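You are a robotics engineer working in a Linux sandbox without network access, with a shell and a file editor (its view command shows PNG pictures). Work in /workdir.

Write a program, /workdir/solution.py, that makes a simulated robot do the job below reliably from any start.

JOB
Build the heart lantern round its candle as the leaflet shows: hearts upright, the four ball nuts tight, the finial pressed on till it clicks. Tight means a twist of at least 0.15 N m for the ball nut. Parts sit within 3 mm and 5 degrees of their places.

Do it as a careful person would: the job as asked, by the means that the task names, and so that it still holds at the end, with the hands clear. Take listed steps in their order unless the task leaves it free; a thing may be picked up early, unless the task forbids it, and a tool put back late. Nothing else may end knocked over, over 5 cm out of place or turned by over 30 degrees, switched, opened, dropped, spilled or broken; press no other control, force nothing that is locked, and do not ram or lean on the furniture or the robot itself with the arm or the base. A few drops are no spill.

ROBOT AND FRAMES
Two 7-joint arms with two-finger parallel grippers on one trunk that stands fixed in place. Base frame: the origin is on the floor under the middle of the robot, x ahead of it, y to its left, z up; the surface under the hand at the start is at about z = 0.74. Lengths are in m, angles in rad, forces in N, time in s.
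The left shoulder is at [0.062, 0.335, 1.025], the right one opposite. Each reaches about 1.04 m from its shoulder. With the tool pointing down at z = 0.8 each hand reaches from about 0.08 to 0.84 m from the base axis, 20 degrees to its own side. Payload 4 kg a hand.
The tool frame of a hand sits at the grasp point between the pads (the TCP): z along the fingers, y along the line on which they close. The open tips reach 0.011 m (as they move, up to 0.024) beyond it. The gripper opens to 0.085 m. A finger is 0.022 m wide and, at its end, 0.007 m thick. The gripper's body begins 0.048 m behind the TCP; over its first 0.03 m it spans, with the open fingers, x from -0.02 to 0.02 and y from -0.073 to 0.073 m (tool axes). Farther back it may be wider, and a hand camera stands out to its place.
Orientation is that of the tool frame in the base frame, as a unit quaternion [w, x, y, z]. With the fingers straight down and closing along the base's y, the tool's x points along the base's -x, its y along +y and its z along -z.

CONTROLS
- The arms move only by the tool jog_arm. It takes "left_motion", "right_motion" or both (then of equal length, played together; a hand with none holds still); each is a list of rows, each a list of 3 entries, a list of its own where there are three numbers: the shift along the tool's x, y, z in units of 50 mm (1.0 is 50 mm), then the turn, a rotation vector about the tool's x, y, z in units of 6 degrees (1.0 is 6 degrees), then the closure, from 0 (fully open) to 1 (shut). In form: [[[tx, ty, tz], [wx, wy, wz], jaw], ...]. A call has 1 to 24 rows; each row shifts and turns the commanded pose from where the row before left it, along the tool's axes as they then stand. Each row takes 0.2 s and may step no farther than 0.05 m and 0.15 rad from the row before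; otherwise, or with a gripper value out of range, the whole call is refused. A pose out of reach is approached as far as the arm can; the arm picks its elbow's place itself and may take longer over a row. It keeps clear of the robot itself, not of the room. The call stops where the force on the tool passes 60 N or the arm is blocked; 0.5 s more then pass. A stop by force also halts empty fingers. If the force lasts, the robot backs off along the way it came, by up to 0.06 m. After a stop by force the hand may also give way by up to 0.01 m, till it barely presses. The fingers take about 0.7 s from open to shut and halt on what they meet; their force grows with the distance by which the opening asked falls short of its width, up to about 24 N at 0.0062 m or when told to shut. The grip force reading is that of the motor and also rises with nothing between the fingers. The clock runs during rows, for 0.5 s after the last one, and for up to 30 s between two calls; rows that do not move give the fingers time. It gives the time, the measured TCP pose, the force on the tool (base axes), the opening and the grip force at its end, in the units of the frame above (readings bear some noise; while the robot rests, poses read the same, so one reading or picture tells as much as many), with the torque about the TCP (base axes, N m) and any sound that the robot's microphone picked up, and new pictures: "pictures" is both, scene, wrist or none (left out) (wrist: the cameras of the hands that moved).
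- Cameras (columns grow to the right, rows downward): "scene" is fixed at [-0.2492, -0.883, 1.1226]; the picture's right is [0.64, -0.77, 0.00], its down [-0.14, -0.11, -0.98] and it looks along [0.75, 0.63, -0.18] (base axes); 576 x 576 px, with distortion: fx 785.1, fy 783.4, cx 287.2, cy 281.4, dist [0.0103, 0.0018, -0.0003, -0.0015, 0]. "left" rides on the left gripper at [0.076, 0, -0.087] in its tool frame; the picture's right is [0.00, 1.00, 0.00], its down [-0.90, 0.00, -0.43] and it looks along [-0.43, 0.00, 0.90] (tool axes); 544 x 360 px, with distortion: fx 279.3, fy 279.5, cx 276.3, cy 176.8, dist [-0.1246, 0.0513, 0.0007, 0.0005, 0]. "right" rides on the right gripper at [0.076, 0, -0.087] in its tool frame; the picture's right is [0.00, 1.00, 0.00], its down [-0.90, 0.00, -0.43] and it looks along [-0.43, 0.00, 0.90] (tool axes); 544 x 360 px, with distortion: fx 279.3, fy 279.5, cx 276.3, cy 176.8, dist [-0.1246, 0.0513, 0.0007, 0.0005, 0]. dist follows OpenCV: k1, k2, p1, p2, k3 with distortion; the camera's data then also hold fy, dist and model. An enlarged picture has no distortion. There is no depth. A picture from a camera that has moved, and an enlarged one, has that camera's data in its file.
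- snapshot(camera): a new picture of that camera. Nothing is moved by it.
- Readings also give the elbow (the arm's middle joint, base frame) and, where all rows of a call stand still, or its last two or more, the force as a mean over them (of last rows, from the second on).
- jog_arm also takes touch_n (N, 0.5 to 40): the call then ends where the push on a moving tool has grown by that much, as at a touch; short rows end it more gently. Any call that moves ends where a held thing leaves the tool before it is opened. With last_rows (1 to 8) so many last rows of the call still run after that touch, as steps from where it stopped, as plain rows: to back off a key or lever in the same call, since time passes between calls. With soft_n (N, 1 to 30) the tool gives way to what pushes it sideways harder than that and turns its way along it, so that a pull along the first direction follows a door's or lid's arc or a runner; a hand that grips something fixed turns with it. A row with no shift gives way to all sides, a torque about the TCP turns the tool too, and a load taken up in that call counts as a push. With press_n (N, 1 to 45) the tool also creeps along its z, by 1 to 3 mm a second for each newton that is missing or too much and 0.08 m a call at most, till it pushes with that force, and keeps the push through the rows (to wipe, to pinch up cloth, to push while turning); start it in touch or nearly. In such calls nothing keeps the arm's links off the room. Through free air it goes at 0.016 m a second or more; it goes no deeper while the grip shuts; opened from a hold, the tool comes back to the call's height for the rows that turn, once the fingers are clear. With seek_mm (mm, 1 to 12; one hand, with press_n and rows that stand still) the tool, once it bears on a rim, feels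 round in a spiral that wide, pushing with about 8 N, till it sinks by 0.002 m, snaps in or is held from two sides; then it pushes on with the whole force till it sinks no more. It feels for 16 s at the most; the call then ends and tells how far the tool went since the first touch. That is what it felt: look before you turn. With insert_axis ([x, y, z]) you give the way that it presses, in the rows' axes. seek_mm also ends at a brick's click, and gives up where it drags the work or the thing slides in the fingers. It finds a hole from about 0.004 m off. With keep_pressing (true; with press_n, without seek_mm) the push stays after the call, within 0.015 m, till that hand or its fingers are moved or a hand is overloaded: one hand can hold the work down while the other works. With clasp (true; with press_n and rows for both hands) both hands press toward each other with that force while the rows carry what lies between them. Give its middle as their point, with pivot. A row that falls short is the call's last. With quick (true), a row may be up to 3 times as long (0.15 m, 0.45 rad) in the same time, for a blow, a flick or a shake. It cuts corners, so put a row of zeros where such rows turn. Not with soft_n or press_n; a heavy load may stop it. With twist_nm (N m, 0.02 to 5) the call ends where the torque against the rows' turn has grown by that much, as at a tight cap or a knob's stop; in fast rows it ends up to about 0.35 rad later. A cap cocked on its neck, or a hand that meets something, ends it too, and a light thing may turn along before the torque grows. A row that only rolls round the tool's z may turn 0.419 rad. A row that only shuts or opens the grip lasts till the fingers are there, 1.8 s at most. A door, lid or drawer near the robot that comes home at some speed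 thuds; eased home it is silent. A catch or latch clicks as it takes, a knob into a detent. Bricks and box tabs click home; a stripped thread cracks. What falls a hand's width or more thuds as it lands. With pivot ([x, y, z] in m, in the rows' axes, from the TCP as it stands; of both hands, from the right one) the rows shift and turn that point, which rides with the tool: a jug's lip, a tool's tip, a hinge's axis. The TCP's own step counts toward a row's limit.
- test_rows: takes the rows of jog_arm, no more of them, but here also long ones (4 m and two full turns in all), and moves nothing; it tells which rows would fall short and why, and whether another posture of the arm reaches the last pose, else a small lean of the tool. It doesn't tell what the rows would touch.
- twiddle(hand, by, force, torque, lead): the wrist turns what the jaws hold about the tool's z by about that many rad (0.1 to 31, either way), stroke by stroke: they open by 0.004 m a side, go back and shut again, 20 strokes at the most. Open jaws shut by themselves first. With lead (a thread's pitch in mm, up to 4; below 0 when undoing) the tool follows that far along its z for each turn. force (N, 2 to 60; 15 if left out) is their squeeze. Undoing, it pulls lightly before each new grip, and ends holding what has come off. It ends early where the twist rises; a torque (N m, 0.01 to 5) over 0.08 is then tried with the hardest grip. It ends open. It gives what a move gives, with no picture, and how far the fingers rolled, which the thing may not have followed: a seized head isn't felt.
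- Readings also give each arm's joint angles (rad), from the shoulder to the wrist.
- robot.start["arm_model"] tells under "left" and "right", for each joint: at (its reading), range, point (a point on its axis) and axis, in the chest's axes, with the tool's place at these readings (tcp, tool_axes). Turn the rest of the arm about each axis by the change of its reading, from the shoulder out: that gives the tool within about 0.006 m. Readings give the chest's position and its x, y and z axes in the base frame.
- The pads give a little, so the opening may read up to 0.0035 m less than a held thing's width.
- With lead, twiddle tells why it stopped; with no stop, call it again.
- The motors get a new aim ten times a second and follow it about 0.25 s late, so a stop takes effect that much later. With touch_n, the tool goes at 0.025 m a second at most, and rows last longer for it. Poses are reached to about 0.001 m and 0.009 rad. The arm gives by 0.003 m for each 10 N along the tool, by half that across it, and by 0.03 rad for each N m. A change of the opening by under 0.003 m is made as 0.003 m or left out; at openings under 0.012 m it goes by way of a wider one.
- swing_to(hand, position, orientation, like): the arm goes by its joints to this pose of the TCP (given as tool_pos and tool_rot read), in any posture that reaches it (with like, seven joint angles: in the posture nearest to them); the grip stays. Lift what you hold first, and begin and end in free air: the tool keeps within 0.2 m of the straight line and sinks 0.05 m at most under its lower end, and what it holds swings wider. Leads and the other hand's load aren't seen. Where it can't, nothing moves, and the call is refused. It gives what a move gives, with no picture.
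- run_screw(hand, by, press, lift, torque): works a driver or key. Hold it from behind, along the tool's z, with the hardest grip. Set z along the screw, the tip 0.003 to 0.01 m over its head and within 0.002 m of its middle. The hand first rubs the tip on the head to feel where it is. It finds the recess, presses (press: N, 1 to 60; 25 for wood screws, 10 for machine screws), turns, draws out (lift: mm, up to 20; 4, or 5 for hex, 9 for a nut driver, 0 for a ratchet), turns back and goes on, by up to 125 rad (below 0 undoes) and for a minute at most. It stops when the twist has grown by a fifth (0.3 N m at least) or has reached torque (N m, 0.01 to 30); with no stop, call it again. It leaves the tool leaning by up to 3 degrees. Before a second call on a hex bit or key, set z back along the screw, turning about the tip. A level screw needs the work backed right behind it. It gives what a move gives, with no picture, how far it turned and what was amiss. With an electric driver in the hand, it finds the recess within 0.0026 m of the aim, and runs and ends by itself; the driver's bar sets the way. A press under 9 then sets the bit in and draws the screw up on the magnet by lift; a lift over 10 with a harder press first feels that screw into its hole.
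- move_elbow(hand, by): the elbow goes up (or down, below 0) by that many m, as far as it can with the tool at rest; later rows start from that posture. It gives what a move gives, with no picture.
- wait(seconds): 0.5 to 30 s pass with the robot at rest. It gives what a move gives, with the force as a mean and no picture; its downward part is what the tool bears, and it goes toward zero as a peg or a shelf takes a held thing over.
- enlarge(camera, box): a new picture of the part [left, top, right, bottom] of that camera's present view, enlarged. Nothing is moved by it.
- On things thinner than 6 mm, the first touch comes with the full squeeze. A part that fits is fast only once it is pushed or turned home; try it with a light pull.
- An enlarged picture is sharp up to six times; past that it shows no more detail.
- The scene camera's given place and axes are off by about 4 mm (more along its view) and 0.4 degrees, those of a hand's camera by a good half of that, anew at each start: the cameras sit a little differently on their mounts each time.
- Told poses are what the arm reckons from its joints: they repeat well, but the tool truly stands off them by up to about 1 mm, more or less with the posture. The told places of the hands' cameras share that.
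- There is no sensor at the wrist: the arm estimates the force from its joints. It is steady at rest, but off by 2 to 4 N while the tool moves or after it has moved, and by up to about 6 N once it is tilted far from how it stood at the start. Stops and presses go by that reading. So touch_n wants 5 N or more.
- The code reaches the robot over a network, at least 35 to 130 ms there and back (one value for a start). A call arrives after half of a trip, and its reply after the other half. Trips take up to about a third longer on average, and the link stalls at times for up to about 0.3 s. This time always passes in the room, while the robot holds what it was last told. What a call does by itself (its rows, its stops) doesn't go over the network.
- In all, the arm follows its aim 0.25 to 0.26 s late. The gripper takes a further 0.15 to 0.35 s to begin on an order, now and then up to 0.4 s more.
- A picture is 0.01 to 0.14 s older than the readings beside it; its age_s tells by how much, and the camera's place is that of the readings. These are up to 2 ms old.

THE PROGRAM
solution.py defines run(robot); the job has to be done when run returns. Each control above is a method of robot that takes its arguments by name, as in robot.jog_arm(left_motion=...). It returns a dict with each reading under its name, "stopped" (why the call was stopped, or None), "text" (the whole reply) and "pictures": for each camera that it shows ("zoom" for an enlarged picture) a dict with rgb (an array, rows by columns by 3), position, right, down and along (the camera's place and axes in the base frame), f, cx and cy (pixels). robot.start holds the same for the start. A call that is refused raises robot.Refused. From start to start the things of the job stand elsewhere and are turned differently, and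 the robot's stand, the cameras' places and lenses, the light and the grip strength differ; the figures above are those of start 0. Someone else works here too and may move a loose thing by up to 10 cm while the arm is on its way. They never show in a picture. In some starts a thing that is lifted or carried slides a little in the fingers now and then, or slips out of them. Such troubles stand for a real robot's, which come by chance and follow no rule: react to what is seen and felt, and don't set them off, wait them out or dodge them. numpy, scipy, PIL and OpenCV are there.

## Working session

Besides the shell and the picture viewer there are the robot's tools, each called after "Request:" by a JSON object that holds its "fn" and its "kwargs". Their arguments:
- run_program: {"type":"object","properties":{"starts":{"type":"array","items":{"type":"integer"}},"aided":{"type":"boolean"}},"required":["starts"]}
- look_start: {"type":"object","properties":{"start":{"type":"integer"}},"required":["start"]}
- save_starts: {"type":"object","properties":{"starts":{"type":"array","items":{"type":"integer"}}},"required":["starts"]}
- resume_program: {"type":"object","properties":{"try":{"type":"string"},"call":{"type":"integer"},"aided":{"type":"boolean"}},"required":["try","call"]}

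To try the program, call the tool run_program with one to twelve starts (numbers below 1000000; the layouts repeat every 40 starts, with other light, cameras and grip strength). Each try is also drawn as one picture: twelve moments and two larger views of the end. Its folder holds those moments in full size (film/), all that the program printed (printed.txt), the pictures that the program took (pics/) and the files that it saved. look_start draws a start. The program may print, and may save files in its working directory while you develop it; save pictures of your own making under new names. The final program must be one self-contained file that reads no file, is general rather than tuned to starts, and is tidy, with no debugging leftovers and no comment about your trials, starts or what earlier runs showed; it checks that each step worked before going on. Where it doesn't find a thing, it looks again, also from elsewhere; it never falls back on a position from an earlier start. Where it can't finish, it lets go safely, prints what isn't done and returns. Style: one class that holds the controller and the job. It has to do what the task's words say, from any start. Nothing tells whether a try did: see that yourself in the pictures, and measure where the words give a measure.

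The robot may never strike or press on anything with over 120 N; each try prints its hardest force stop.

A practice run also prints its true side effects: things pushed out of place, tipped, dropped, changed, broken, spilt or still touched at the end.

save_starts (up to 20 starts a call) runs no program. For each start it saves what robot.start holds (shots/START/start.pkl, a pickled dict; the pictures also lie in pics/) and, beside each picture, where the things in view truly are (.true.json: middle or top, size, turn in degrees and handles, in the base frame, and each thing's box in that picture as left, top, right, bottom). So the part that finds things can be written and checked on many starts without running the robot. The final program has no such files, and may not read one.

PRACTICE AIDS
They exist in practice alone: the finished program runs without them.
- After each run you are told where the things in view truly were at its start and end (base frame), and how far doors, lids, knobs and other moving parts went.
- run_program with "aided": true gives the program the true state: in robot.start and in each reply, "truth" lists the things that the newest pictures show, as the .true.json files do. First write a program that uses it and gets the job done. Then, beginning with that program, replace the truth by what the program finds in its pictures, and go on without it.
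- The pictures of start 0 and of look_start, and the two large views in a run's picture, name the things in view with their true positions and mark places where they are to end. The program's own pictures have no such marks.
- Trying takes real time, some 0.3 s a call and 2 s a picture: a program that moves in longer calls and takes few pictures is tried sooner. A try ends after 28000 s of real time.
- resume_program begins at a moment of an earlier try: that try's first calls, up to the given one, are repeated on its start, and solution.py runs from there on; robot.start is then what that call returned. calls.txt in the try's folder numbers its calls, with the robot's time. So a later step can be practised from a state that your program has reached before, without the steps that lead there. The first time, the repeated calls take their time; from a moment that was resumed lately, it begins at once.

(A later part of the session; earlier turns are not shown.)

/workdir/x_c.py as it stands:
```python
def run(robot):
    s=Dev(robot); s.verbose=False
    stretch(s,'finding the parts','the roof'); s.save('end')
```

```bash
cd /workdir
for k in 0 13 47 54 51 43 10; do echo "== $k"; grep -E "GROOVES|MISS|CAUGHT" runs/031_start$k/log.txt | sed 's/GROOVES.*vs base/\nG/; s/MISS//; s/ rot / /' | tr -s ' ' | awk 'BEGIN{ORS=""} /^G/{print "\n"} {print $0 " |"}' | cut -c1-420; echo; done
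```

```text
== 0
  |
G [-0.41 -0.37] -0.06 | [ -1.05 0.32 148.67] [0.12 0.09 0.13] moved 1.3 | [ -0.44 -0.4 133.27] [0.08 0.11 0.1 ] moved 0.4 | [ -0.38 -0.37 132.64] [0.08 0.03 0.08] moved 0.5 | [ -2.23 -0.22 125.78] [0.14 0.76 0.05] moved 2.2 | [ -1.95 0.57 120.02] [0.11 0.47 0.02] moved 0.5 |  |
G [0.09 0.52] -0.08 | [ 0.13 -0.35 148.88] [-0.17 0.23 -0.1 ] moved 0.7 | [ 0.34 -0.7 131.47] [-0.23 0.23 -0.16] moved 0.8 | [ 0.27 1.04 133.32] [-0.18 0.29 -0.16] moved 0.6 | [ -0.34 -0.88 132.38] [-0.21 0.32 -0.2 ] moved 0.5 | [ 0.66 -0.02 132.65] [-0.18 0.32 -0.21] moved 0.3 | [ 1.66 0.13 125.64] [-0.2 -0.2 -0.19] moved 1.3 | [ 1.9 -0.06 119.47] [-0.2 -0.32 -0.19] moved 0.4 |  |
G [-0.13 0.1 ] -0.01 | [ -0.49 -0.38 149.67] [-0.09 -0.1 0.14] moved 0.9 | [ 0.19 0.29 131.86] [-0.09 -0.01 0.15] moved 0.6 | [ -0.13 0.21 126.46] [-0.08 0.15 0.18] moved 0.6 | [ -0.63 -0.06 119.57] [-0.08 0.24 0.15] moved 0.2 |  |
G [ 0.14 -0.11] -0.27 | [ 0.84 -0.12 149.53] [ 0.05 -0.06 0.04] moved 1.1 | [ -1.15 -0.05 133.12] [0.06 0.25 0. ] moved 0.6 | [ 1.14 -0.38 131.46] [ 0.06 -0.13 0.01] moved 2.0 | [ -0.27 0.3 134.6 ] [ 0.06 -0.04 0.04] moved 1.5 | [ -0.26 0.49 126.5 ] [ 0.06 -0.19 0.05] moved 1.2 | [ -0.34 0.34 119.57] [ 0.06 -0.09 0.04] moved 0.7 |

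== 13
  |
G [-0.56 -0.67] -0.25 | [ -1.16 -0.38 142.17] [-0.07 0.2 -0.2 ] moved 7.9 | [ 0.65 -0.61 136.14] [-0.08 -0.21 -0.2 ] moved 2.8 | [ 0.33 0.68 134.61] [-0.05 -0.09 -0.22] moved 2.3 | [ 0.18 -0.21 133.15] [-0.06 0.04 -0.22] moved 0.1 | [ 0.3 -0.48 127.15] [-0.07 -0.02 -0.21] moved 1.6 | [ 0.12 -0.53 120.12] [-0.09 0.17 -0.17] moved 0.7 |  |
G [-0.48 -0.56] 0.17 | [ -1.06 -0.37 141.06] [-0.11 -0.25 -0.35] moved 9.6 | [ 0.37 -0.23 133.52] [-0.14 -0.2 -0.34] moved 0.5 | [ 0.55 -0.08 126.03] [-0.11 -0.13 -0.33] moved 0.4 | [ -1.12 0.31 119.77] [-0.11 0.06 -0.31] moved 0.5 |  |
G [-0.38 0.22] 0.01 | [ -1.11 -0.38 139.86] [ 0.03 -0. -0.44] moved 9.9 | [ -0.05 0.01 134.17] [ 0.03 0.14 -0.45] moved 1.1 | [ 0.45 -0.34 126.61] [ 0.02 0.17 -0.42] moved 0.9 | [ -0.38 0.31 119.73] [-0.02 0.18 -0.46] moved 0.5 |  |
G [ 0.25 -0.11] -0.06 | [ -0.24 0.16 149.3 ] [-0.13 0.34 -0.44] moved 0.8 | [ -0.05 -0.13 133.28] [-0.11 0.17 -0.47] moved 0.4 | [ -0.33 0.07 125.7 ] [-0.16 0.22 -0.46] moved 0.4 | [ -0.26 -0.19 119.16] [-0.15 0.11 -0.45] moved 0.3 |

== 47
  |
G [0.56 0.31] -0.23 | [ 0.42 -0.1 149.29] [-0.16 0.29 0.16] moved 0.5 | [ 0.68 0.42 130.23] [-0.12 0.15 0.15] moved 2.7 | [ -0.33 -0.29 133.6 ] [-0.17 0.43 0.1 ] moved 0.6 | [ 0.25 0.19 124.74] [-0.17 0.14 0.09] moved 0.6 | [ -0.05 0.08 119.11] [-0.14 0.13 0.08] moved 0.5 |  |
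G [0.73 0.67] 0.07 | [ 1.13 -0.19 149.41] [-0.08 -0.27 -0.37] moved 0.8 | [ 0.52 0.26 132.18] [-0.05 -0.24 -0.39] moved 0.7 | [ 0.67 0.32 124.96] [-0.06 -0.32 -0.42] moved 0.9 | [ 0.96 -0.13 117.58] [-0.1 -0.24 -0.42] moved 0.1 |  |
G [-0.59 -0.04] 0.05 | [ -0.44 -1.21 150.28] [-0.18 -0.06 0.1 ] moved 0.5 | [ -0.44 0.1 132.18] [-0.18 0.14 0.07] moved 0.6 | [ -0.56 -0.17 125.73] [-0.18 0.22 0.04] moved 0.3 | [ -0.79 -0.7 119.04] [-0.2 0.06 0.03] moved 0.4 |  |
G [ 0.35 -0.1 ] 0.17 | [ -0.15 -0.08 150.52] [-0.21 0.08 -0.05] moved 0.5 | [ 0.03 0.47 134.44] [-0.19 -0.04 -0.03] moved 0.6 | [ 0.3 -0.57 129.8 ] [-0.23 -0.02 -0.12] moved 2.7 | [ -0.06 0.16 135.41] [-0.21 0.04 -0.12] moved 2.4 | [ -0.86 0.1 123.51] [-0.22 0.62 -0.15] moved 1.9 | [ -1.1 0.31 116.86] [-0.18 0.64 -0.15] moved 0.3 |

== 54
  |
G [-0.13 0.16] -0.05 | [ -0.59 1.18 148.35] [ 0.21 -0.14 0. ] moved 0.8 | [ -0.22 0.62 132.65] [ 0.2 -0.18 0.02] moved 0.7 | [ -0.27 -0.87 132.33] [ 0.15 -0.23 -0.02] moved 0.5 | [ -0.22 0.5 132.58] [ 0.22 -0.2 -0.01] moved 0.3 | [ -0.13 -0.25 132.89] [ 0.16 -0.27 -0. ] moved 0.2 | [ -0.71 -0.13 125.55] [ 0.16 -0.07 -0.02] moved 0.6 | [ -1.45 0.26 118.71] [ 0.27 0.2 -0.01] moved 0.6 |  |
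G [ 0.13 -0.18] -0.14 | [ 0.75 0.54 148.42] [ 0.05 0.05 -0.11] moved 2.3 | [ -0.18 -0.29 132.98] [ 0.05 -0.05 -0.1 ] moved 0.3 | [ 0.4 0.06 125.71] [ 0.05 -0.2 -0.15] moved 0.6 | [ 0.64 0.17 119.2 ] [ 0.06 -0.34 -0.15] moved 0.3 |  |
G [-0.46 0.62] -0.31 | [ -1.13 0.51 148.61] [ 0.08 -0.15 0.44] moved 1.5 | [ -0.05 -0.1 132.46] [ 0.07 -0.04 0.45] moved 0.2 | [ -0.23 -0.13 126.44] [0.08 0.16 0.45] moved 0.5 | [ -0.1 -0.3 117.59] [ 0.08 -0.1 0.46] moved 1.3 |  |
G [ 0.44 -0.3 ] -0.28 | [ -0.06 0.46 150.14] [ 0.1 -0.27 -0.1 ] moved 0.4 | [ 0.22 -0. 132.86] [ 0.11 -0.41 -0.1 ] moved 0.3 | [ -0.21 -0.03 125.9 ] [ 0.14 -0.33 -0.09] moved 0.4 | [ -0.56 -0.02 119.51] [ 0.1 -0.17 -0.07] moved 0.1 |

== 51
  |
G [-0.38 -0.2 ] -0.09 | [ -0.1 0.56 148.17] [ 0.08 -0.09 0.02] moved 1.1 | [ -0.31 0.55 131.11] [ 0.04 -0.23 0.07] moved 2.4 | [ 0.04 -0.13 133.13] [ 0.02 -0.19 0.08] moved 0.4 | [ -0.49 -0.88 125.93] [0.03 0.01 0.1 ] moved 0.5 | [ -0.69 -0.65 119.17] [0.04 0.16 0.1 ] moved 0.4 |  |
G [-0.32 -0.43] 0.03 | [ -1.26 -0.2 148.56] [-0.15 -0. -0.1 ] moved 1.8 | [ -0.15 0.38 130.47] [-0.13 -0.04 -0.1 ] moved 1.8 | [ -0.31 0.2 126.17] [-0.18 0.12 -0.05] moved 0.5 | [ -2.13 -0.25 120.44] [-0.11 0.42 0. ] moved 0.7 |  |
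G [0.09 0.1 ] 0.12 | [ -1.42 -0.61 147.51] [-0.04 0.12 0.09] moved 2.0 | [ 0.5 0.43 132.58] [-0.07 0.16 0.09] moved 0.5 | [ 0.29 -0.59 132.93] [-0.06 0.26 0.15] moved 0.3 | [ -0.02 0.84 133.37] [-0.07 0.21 0.17] moved 0.2 | [ 0.08 -0.23 132.88] [-0.04 0.25 0.21] moved 0.1 | [ 0.3 -0.51 125.59] [-0.06 0.28 0.26] moved 0.1 | [ 0.14 -0.31 119.45] [-0.06 0.29 0.25] moved 0.1 |  |
G [-0.03 0.34] -0.07 | [ 0.11 0.11 149.9 ] [-0.2 -0.08 -0.02] moved 0.5 | [ 0.15 0.16 132.57] [-0.2 -0.1 0.02] moved 0.2 | [ 0.19 -0.28 125.68] [-0.22 -0.25 0. ] moved 0.4 | [ 0.47 -0.36 119.48] [-0.24 -0.4 -0.01] moved 0.4 |  |
G [0.08 0.33] -0.03 | [ -0.44 0.28 147.53] [ 0.07 -0.02 0.42] moved 2.8 | [ 0.22 0.02 132.15] [ 0.09 -0.06 0.4 ] moved 0.5 | [ 0.13 0.07 125.33] [ 0.09 -0.15 0.36] moved 0.6 | [ 0.23 -0.14 116.95] [ 0.11 0.1 -0.16] moved 1.8 |

== 43
  |
G [0.2 0.15] -0.20 | [ 0.93 -0.25 148.91] [ 0.04 -0.36 0.1 ] moved 0.8 | [ 0.04 -0.13 132.66] [ 0. -0.3 0.07] moved 0.2 | [ 2.02 0.1 124.71] [ 0.04 -1.01 -0.04] moved 2.1 | [ 1.51 -0.12 120.52] [ 0.07 -1.25 0.02] moved 2.0 |  |
G [0.06 0.55] -0.06 | [ 0.88 0.48 147.75] [ 0.19 -0.17 0.24] moved 2.7 | [ -0.11 0.43 132.08] [ 0.18 -0.01 0.51] moved 0.5 | [ 0.13 0.37 131.74] [0.16 0.05 0.5 ] moved 1.8 | [ 1.85 -0.07 125.49] [ 0.21 -0.66 0.5 ] moved 1.5 | [ 2.68 -0.24 119.88] [ 0.19 -1.11 0.42] moved 1.4 | CAUGHT #243 |  |
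G [0.14 0.57] -0.07 | [ -2.41 -1.04 147.15] [-0.33 1.29 0.03] moved 3.8 | [ 0.42 0.24 150.19] [-0.01 -0.09 0.09] moved 0.6 | [ 0.15 0.32 133.74] [ 0.03 -0.14 0.09] moved 0.5 | [ 1.34 0.23 126.56] [ 0.1 -0.69 0.06] moved 1.7 | [ 1.28 0.26 120.35] [ 0.07 -0.68 0.01] moved 0.6 |  |
G [-0.16 0.62] -0.04 | [ -0.26 -0.49 150.65] [-0.09 0.05 -0.06] moved 0.5 | [ 0.02 -0.59 131.95] [-0.12 0.2 0.03] moved 1.1 | [ 0.12 0.55 133.41] [-0.09 0.27 0.11] moved 0.7 | [ -0.13 -0.27 134.86] [-0.13 0.2 0.03] moved 1.9 | [ -0.81 -0.28 124.87] [-0.15 0.63 0.02] moved 1.6 | [ -1.09 -0.32 119.4 ] [-0.21 0.88 0.03] moved 1.5 |  |
G [-0. -0.09] -0.26 | [ 1.31 0.07 149.03] [ 0.05 -0.36 -0.1 ] moved 1.1 | [ 0.27 0.02 133.19] [ 0.11 -0.6 -0.14] moved 0.8 | [ -0.08 -0.13 126.33] [ 0.14 -0.69 -0.16] moved 0.6 | [ -0.39 -0.01 120.23] [ 0.11 -0.73 -0.12] moved 0.3 |

== 10
  |
G [ 0.06 -0.25] 0.10 | [ -0.98 -0.14 148.71] [-0.16 0.29 0.02] moved 1.7 | [ 0.07 -0.05 132.93] [-0.18 0.31 -0.02] moved 0.1 | [ -0.33 -0.29 125.66] [-0.15 0.54 0.03] moved 0.4 | [ 0.04 -0.25 120.74] [-0.15 0.52 0.03] moved 1.1 |  |
G [-0.04 0.32] 0.21 | [ 0.2 -0.1 148.3] [ 0.08 -0.07 0.27] moved 1.7 | [ -0.09 -0.11 132.62] [ 0.05 -0.13 0.23] moved 0.3 | [ -0.17 -0.45 125.17] [ 0.05 -0.17 0.2 ] moved 0.1 | [ -0.32 -0.11 119.04] [ 0.07 -0.19 0.17] moved 0.1 |  |
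G [0.21 0.47] 0.13 | [ -0.33 -0.13 148.53] [-0.3 -0.2 0.13] moved 1.7 | [ 0.31 0.14 133.3 ] [-0.3 -0.11 0.12] moved 0.5 | [ 0.19 -0.04 125.48] [-0.29 -0.02 0.12] moved 0.4 | [ -0.48 0.48 119.36] [-0.32 -0.07 0.11] moved 0.3 |  |
G [ 0.1 -0.34] -0.11 | [ 2.62 0.04 146.03] [ 0.07 -0.46 -0.15] moved 4.6 | [ -0.36 0.28 134.78] [ 0.06 -0.59 -0.19] moved 1.6 | [ -0.78 0.4 126.57] [ 0.09 -0.55 -0.22] moved 1.0 | [ -0.65 0.48 121.74] [ 0.09 -0.78 -0.24] moved 1.7 | CAUGHT #300 |  |
G [ 0. -0.48] -0.13 | [ -1.13 -0.3 150.27] [0.1 0.16 0.08] moved 0.1 | [ -0.14 -0.39 133.44] [0.14 0.14 0.06] moved 0.1 | [ 0.3 0.59 124.9 ] [0.14 0.23 0.07] moved 0.1 | [ 0.21 -1. 118.46] [0.13 0.25 0.07] moved 0.7 |
```

```bash
cd /workdir && wc -l src/*.py dev.py x_c.py && cat src/10_head.py src/20_kit.py
```

```text
  232 src/10_head.py
  106 src/20_kit.py
  206 src/30_motion.py
  199 src/40_vision.py
  225 src/50_find.py
  169 src/60_handle.py
  165 src/70_job.py
  183 src/80_top.py
   64 src/90_run.py
   89 dev.py
    3 x_c.py
 1641 total
"""Builds the heart lantern round its candle, step by step as the leaflet shows."""

from itertools import product
from types import SimpleNamespace

import cv2
import numpy as np
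from scipy.ndimage import map_coordinates
from scipy.optimize import least_squares
from scipy.spatial.transform import Rotation

MM = 0.001
DEG = np.pi / 180
UP = np.array([0.0, 0.0, 1.0])
TABLE = 0.74
HANDS = ("left", "right")
OTHER = {"left": "right", "right": "left"}
ALL_ROUND = np.arange(24) * np.pi / 12
QUARTERS = np.arange(4) * np.pi / 2


# ---------------------------------------------------------------- geometry

def turn(vector):
    return cv2.Rodrigues(np.array(vector, float))[0]


def turn_of(matrix):
    return Rotation.from_matrix(matrix[:3, :3]).as_rotvec()


def frame(place=(0, 0, 0), rotation=None, yaw=0.0):
    pose = np.eye(4)
    pose[:3, :3] = turn(yaw * UP) if rotation is None else rotation
    pose[:3, 3] = place
    return pose


def inverse(pose):
    return frame(-pose[:3, :3].T @ pose[:3, 3], pose[:3, :3].T)


def apply(pose, points):
    return np.asarray(points) @ pose[:3, :3].T + pose[:3, 3]


def raised(pose, height):
    return frame(height * UP) @ pose


def backed(pose, way):
    """A tool pose drawn back along the fingers."""
    return pose @ frame(-way * UP)


def yaw_of(pose):
    return np.arctan2(pose[1, 0], pose[0, 0])


def tilt_of(pose):
    return np.arccos(np.clip(pose[2, 2], -1, 1))


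def wrap(angle, period=2 * np.pi):
    return (angle + period / 2) % period - period / 2


def apart(a, b):
    """Level distance between two poses."""
    return np.linalg.norm(a[:2, 3] - b[:2, 3])


def gap(a, b):
    """The distance and the angle between two poses."""
    return np.linalg.norm(a[:3, 3] - b[:3, 3]), np.linalg.norm(turn_of(inverse(a) @ b))


def blend(a, b, part):
    """The pose that lies part of the way from a to b."""
    change = inverse(a) @ b
    return a @ frame(part * change[:3, 3], turn(part * turn_of(change)))


def align(a, b):
    """The smallest rotation that turns direction a into direction b."""
    axis = np.cross(a, b)
    size = np.linalg.norm(axis)
    return turn(axis / max(size, 1e-12) * np.arctan2(size, np.dot(a, b)))


def downward(place, yaw=0.0, pitch=0.0):
    """A tool pose with the fingers down; a positive pitch lowers the camera's side."""
    return frame(place, turn(yaw * UP) @ turn([0, np.pi - pitch, 0]))


def disc(radius, z=0.0, x=0.0, y=0.0, count=48):
    angle = np.arange(count) * 2 * np.pi / count
    return np.column_stack([x + radius * np.cos(angle), y + radius * np.sin(angle),
                            np.full(count, z)]) * MM


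def drum(radius, height):
    """A cylinder with chamfered rims."""
    return np.vstack([disc(radius - 1), disc(radius, 1), disc(radius, height - 1), disc(radius - 1, height)])


def corners(xs, ys, zs):
    return lattice(xs, ys, zs) * MM


def square(half, z=0.0, x=0.0, y=0.0):
    return corners((x - half, x + half), (y - half, y + half), (z,))


def ball(radius, count=500):
    z = (2 * np.arange(count) + 1) / count - 1
    angle, ring = np.arange(count) * np.pi * (3 - 5 ** 0.5), np.sqrt(1 - z * z)
    return np.column_stack([ring * np.cos(angle), ring * np.sin(angle), z]) * radius * MM


def block(xs, ys, zs, rounding=0.0):
    """A solid between these bounds (mm), its upright edges rounded: (middle, half size, rounding)."""
    low, high = np.sort([xs, ys, zs], axis=1).T * MM
    return (low + high) / 2, (high - low) / 2, rounding * MM


def pillar(half, zs, rounded=False):
    return block((-half, half), (-half, half), zs, half if rounded else 0.0)


def filling(solid, spacing=0.009):
    """Points all over a solid's surface."""
    middle, half, rounding = solid
    points = lattice(*[np.linspace(-h, h, int(2 * h / spacing) + 2) for h in half])
    points = points[(abs(points) > half - 1e-9).any(1)]
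    if rounding:
        points[:, :2] *= rounding / np.maximum(np.hypot(*points[:, :2].T), rounding)[:, None]
    return points + middle


def distance(points, pose, solid):
    """Signed distance of points from a solid that stands at pose."""
    middle, half, rounding = solid
    out = abs(apply(inverse(pose), points) - middle) - half
    flat = out[..., :2] + rounding
    side = np.linalg.norm(np.maximum(flat, 0), axis=-1) + np.minimum(flat.max(-1), 0) - rounding
    return (np.hypot(np.maximum(side, 0), np.maximum(out[..., 2], 0))
            + np.minimum(np.maximum(side, out[..., 2]), 0))


def shadowed(eye, points, pose, solid, margin):
    """Which points a solid hides from the eye."""
    middle, half, _ = solid
    start = apply(inverse(pose), eye) - middle
    ray = apply(inverse(pose), points) - middle - start + 1e-12
    a, b = (-half - margin - start) / ray, (half + margin - start) / ray
    enter, leave = np.minimum(a, b).max(-1), np.maximum(a, b).min(-1)
    return (enter < leave) & (leave > 0) & (enter < 1 - 3 * margin / np.linalg.norm(ray, axis=-1))


def span(reach, step):
    """Steps from -reach to reach."""
    return np.arange(-round(reach / step), round(reach / step) + 1) * step


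def lattice(*axes):
    """All points with their coordinates from these ranges."""
    return np.stack(np.meshgrid(*axes, indexing="ij"), -1).reshape(-1, len(axes))


def steepest(layers):
    """The gradient, as a complex number, of whichever layer changes the most at each place."""
    slopes = np.array([np.gradient(layer, axis=0) + 1j * np.gradient(layer, axis=1) for layer in layers])
    return np.take_along_axis(slopes, abs(slopes).argmax(0)[None], 0)[0]


def trace(clouds, flats, spacing):
    """Points and short tangents along the joint outline of convex clouds; flats are their images."""
    rings = [cv2.convexHull(np.float32(flat), returnPoints=False)[:, 0] for flat in flats]
    rings = [np.r_[ring, ring[0]] for ring in rings]
    points, tangents = [], []
    for cloud, flat, ring in zip(clouds, flats, rings):
        run = np.r_[0, np.cumsum(np.linalg.norm(np.diff(flat[ring], axis=0), axis=1))]
        count = int(np.clip(run[-1] / spacing, 12, 600))
        along = (np.arange(count) + 0.5) / count * run[-1]
        here, ahead, behind = (
            np.column_stack([np.interp((along + offset) % run[-1], run, values)
                             for values in np.hstack([cloud, flat])[ring].T]) for offset in (0, 0.3, -0.3))
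        free = np.ones(count, bool)
        for other, hull in zip(flats, rings):
            if other is not flat:
                side, way = np.diff(other[hull], axis=0), here[:, None, 3:] - other[hull[:-1]]
                free &= (side[:, 0] * way[..., 1] < side[:, 1] * way[..., 0]).any(1)
        points.append(here[free, :3])
        tangents.append((ahead - behind)[free, :3])
    return np.vstack(points), np.vstack(tangents)


# ---------------------------------------------------------------- the gripper

OPENING = 0.0853
CAMERA = frame([0.0757, 0, -0.0866], turn([0, -25.5 * DEG, 0]) @ turn(90 * DEG * UP))


def tip_reach(width):
    """How far the fingertips reach beyond the TCP at this opening."""
    return np.sqrt(0.0575 ** 2 - (width / 2 - 0.0057) ** 2) - 0.033


def hand_solids(width):
    """The fingers, palm, cameras and wrist, in the tool frame."""
    pad, tip = width / 2 / MM, tip_reach(width) / MM
    knuckle = 64 + 10 * width / OPENING
    solids = [block((-21, 21), (-43, 43), (-103, -48)), pillar(39, (-220, -103), True),
              block((-56, -32), (-18, 18), (-121, -82)), block((30, 100), (-14, 14), (-125, -86)),
              block((30, 82), (-47, 47), (-173, -148)), pillar(47, (-350, -220), True)]
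    for side in (-1, 1):
        for half, inner, outer, zs in ((11, pad, pad + 7.5, (tip - 38, tip)),
                                       (11, pad + 7, pad + 14, (tip - 38, tip - 6)),
                                       (20, max(pad - 4, 1), pad + 14, (tip - 68, tip - 38)),
                                       (14, pad, min(pad + 36, knuckle), (tip - 62, tip - 38)),
                                       (14, 35, knuckle, (-98, tip - 62))):
            solids.append(block((-half, half), (side * inner, side * outer), zs))
    return solids


def pinch(height, width, yaw, pitch):
    """The tool pose, from a round thing's middle, that takes it there with the fingertips clear of the ground."""
    room, slope = height - 1.5 * MM, abs(np.sin(pitch))
    inset = min(0.011, 0.4 * room / max(slope, 0.01))
    depth = min((room - inset * slope) / np.cos(pitch), 0.0055)
    return downward([0, 0, 0], yaw, pitch) @ frame([np.sign(pitch) * (inset - 0.011), 0, depth - tip_reach(width)])

# ---------------------------------------------------------------- the kit (mm)
# A part's origin is the middle of its foot; a nut's is the middle of its ball, and the
# finial's lies between its lobes. A post's grooves face its +x and +y, a panel's front its -y.

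CORNERS = [(-55, -55), (55, -55), (55, 55), (-55, 55)]
PANEL = [block((-50.5, 50.5), (-2, 2), (0, 128))]
SOLIDS = {
    "leaflet": [block((-3, 40), (-215, 215), (0, 303))],
    "post rack": [block((-140, 140), (-115, 115), (0, 15))],
    "panel rack": [block((-150, 150), (-125, 125), (0, 30))],
    "base": [pillar(72, (0, 18))],
    "cup": [pillar(27, (0, 29), True)],
    "candle": [pillar(20, (0, 70), True), pillar(5, (70, 89), True)],
    "post": [pillar(5, (0, 12)), pillar(9, (12, 141)), pillar(3, (141, 156), True)],
    "red panel": PANEL,
    "pink panel": PANEL,
    "roof": [pillar(72, (0, 8)), pillar(34, (8, 14)), pillar(20, (14, 34))],
    "nut": [pillar(12, (-9, 12), True)],
    "finial": [block((-18, 18), (-7, 7), (-20, 8)), pillar(8, (-30, -20), True),
               pillar(3, (-39, -30), True)],
}

# Outlines to be found in pictures: (clouds of points whose convex hulls make up the shape, colour,
# +1 where the inside has more of that colour, -1 where it has less, 0 where either may be).
LOBE = np.vstack([ball(1) * [8.7, 7, 11.6] @ turn([0, -25.5 * DEG, 0]) + [0.0082, 0, -0.0033], -0.0244 * UP])
LOBES = [LOBE, LOBE * [-1, 1, 1]]
LEAN = turn([0, 31 * DEG, 0])
COLLAR = np.vstack([disc(8, -30), disc(8, -27), disc(4, -24)])
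POST_TOP = [corners(xs, ys, (141,)) for xs, ys in (((-9, 9), (-9, -2.6)), ((-9, -2.6), (-8.9, 9)),
                                                   ((-3, 4), (-3, 4)), ((2.6, 9), (2.6, 9)))]
PANEL_OUTLINE = ([([corners((-50.5, 50.5), (-2, 2), zs)], "red", 0) for zs in ((128,), (6, 128))]
                 + [([corners((x,), (-1.2, 1.2), (128,))], "red", 0) for x in (-50.5, 50.5)])
PANEL_ENDS = {side: [([corners((side * 50.5, side * 42), (-2, 2), (6, 128))], "red", 1),
                     ([corners((side * 50.5,), (-1.2, 1.2), (6,))], "red", 0),
                     ([corners((side * 50.5,), (-1.2, 1.2), (128,))], "any", 0)] for side in (-1, 1)}
OUTLINES = {
    "table": [([corners((0, 40), (-300, 300), (0,))], "white", 1)],
    "leaflet": [([corners((0, 60), (-210, 210), (0,)) @ LEAN], "white", 1)],
    "post rack": [([corners((-140, 140), (-115, 115), (15,))], "warm", 1)],
    "panel rack": [([corners((-150, 150), (-125, 125), (30,))], "warm", 1)],
    "base": [([square(72, 18)], "white", 1), ([disc(27.6, 18)], "white", -1)]
    + [([square(5.3, 18, x, y)], "white", -1) for x, y in CORNERS],
    "roof": [([square(72, 8)], "white", 1)] + [([disc(3.6, 8, x, y)], "white", -1) for x, y in CORNERS],
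    "cup": [([disc(26, 29)], "any", 0), ([disc(22, 29)], "any", 0), ([drum(27, 29)], "any", 0)],
    "candle": [([disc(19, 70)], "any", 0), ([drum(20, 70)], "any", 0)],
    "post": [(POST_TOP, "any", 0), ([corners((-9, 9), (-9, 9), (12, 141))], "any", 0)],
    "red panel": PANEL_OUTLINE,
    "pink panel": PANEL_OUTLINE,
    "stud": [([np.vstack([disc(3), disc(3, 5.5), disc(2, 7)])], "warm", 1)],
    "nut": [([ball(11.7)], "red", 1)],
    "finial": [(LOBES + [COLLAR, np.vstack([disc(4, -24), disc(4, -14)])], "red", 1)],
}

# How things rest on a level surface, the yaws (degrees) to try, and the least match that counts.
STANCES = {"leaflet": frame(rotation=LEAN), "nut": frame([0, 0, 0.009]),
           "finial": frame([0, 0, 0.007], turn([92.3 * DEG, 0, 0]))}
YAWS = {"leaflet": range(-24, 25, 2), "post rack": range(-30, 31, 2), "panel rack": range(-30, 31, 2),
        "base": range(-45, 45, 3), "roof": range(-45, 45, 3), "finial": range(0, 360, 10)}
MATCH = {"table": 0.15, "leaflet": 0.2, "post rack": 0.45, "panel rack": 0.45, "cup": 0.4}
TALL = {"candle": (0,), "post": range(-40, 41, 10), "red panel": range(-60, 61, 3), "pink panel": range(-60, 61, 3)}
PLAY = {"cup": (3, 3, 0, 0, 0, 0), "candle": (3, 3, 0, 0, 0, 0), "nut": (3, 3, 0, 0, 0, 0),
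        "finial": (3, 3, 0, 0, 0, 6), "post": (3, 3, 0, 0, 0, 2), "red panel": (2, 2, 0, 0, 0, 1),
        "pink panel": (2, 2, 0, 0, 0, 1)}
GIRTHS = {"base": 46.7, "cup": 54, "candle": 40, "post": 18, "red panel": 4, "pink panel": 4, "roof": 39, "nut": 24,
          "finial": (35.2, 14, 46.7)}
COLOURS = {"white": [(0, 0.3, 0.7)], "warm": [(1, 0, -1)], "red": [(1, -1.6, 0.6)], "any": np.eye(3)}


def tipped(tilt):
    """The pose of a nut that lies on its side, its hole toward +x."""
    return frame([0, 0, 0.0113], turn([0, -tilt, 0]))


def skin(kind):
    """Points all over a thing."""
    return np.vstack([filling(solid) for solid in SOLIDS[kind]])


def girth(kind, hold):
    """How wide a thing is between the fingers; hold is the tool's pose in its frame."""
    return np.broadcast_to(GIRTHS[kind], 3)[abs(hold[:3, 1]).argmax()] * MM


def opening(kind, hold):
    """How wide the fingers have to be on their way to a hold."""
    aside = abs(hold[1, 3]) if kind.endswith("panel") else 0
    return girth(kind, hold) + max(0.017, 2 * aside + 0.007)


def settled(kind, hold):
    """The hold as it is once a thing with flat faces has come to lie between the pads."""
    if kind not in ("post", "red panel", "pink panel"):
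        return hold
    grip = inverse(hold)
    normal = grip[:3, abs(grip[1, :3]).argmax()]
    grip = frame(rotation=align(normal, [0, np.sign(normal[1]), 0])) @ grip
    return inverse(frame([0, -grip[1, 3], 0]) @ grip)


class Trouble(Exception):
    """A step didn't work out."""


class Stuck(Trouble):
    """A step didn't work out, and another try wouldn't help."""
```

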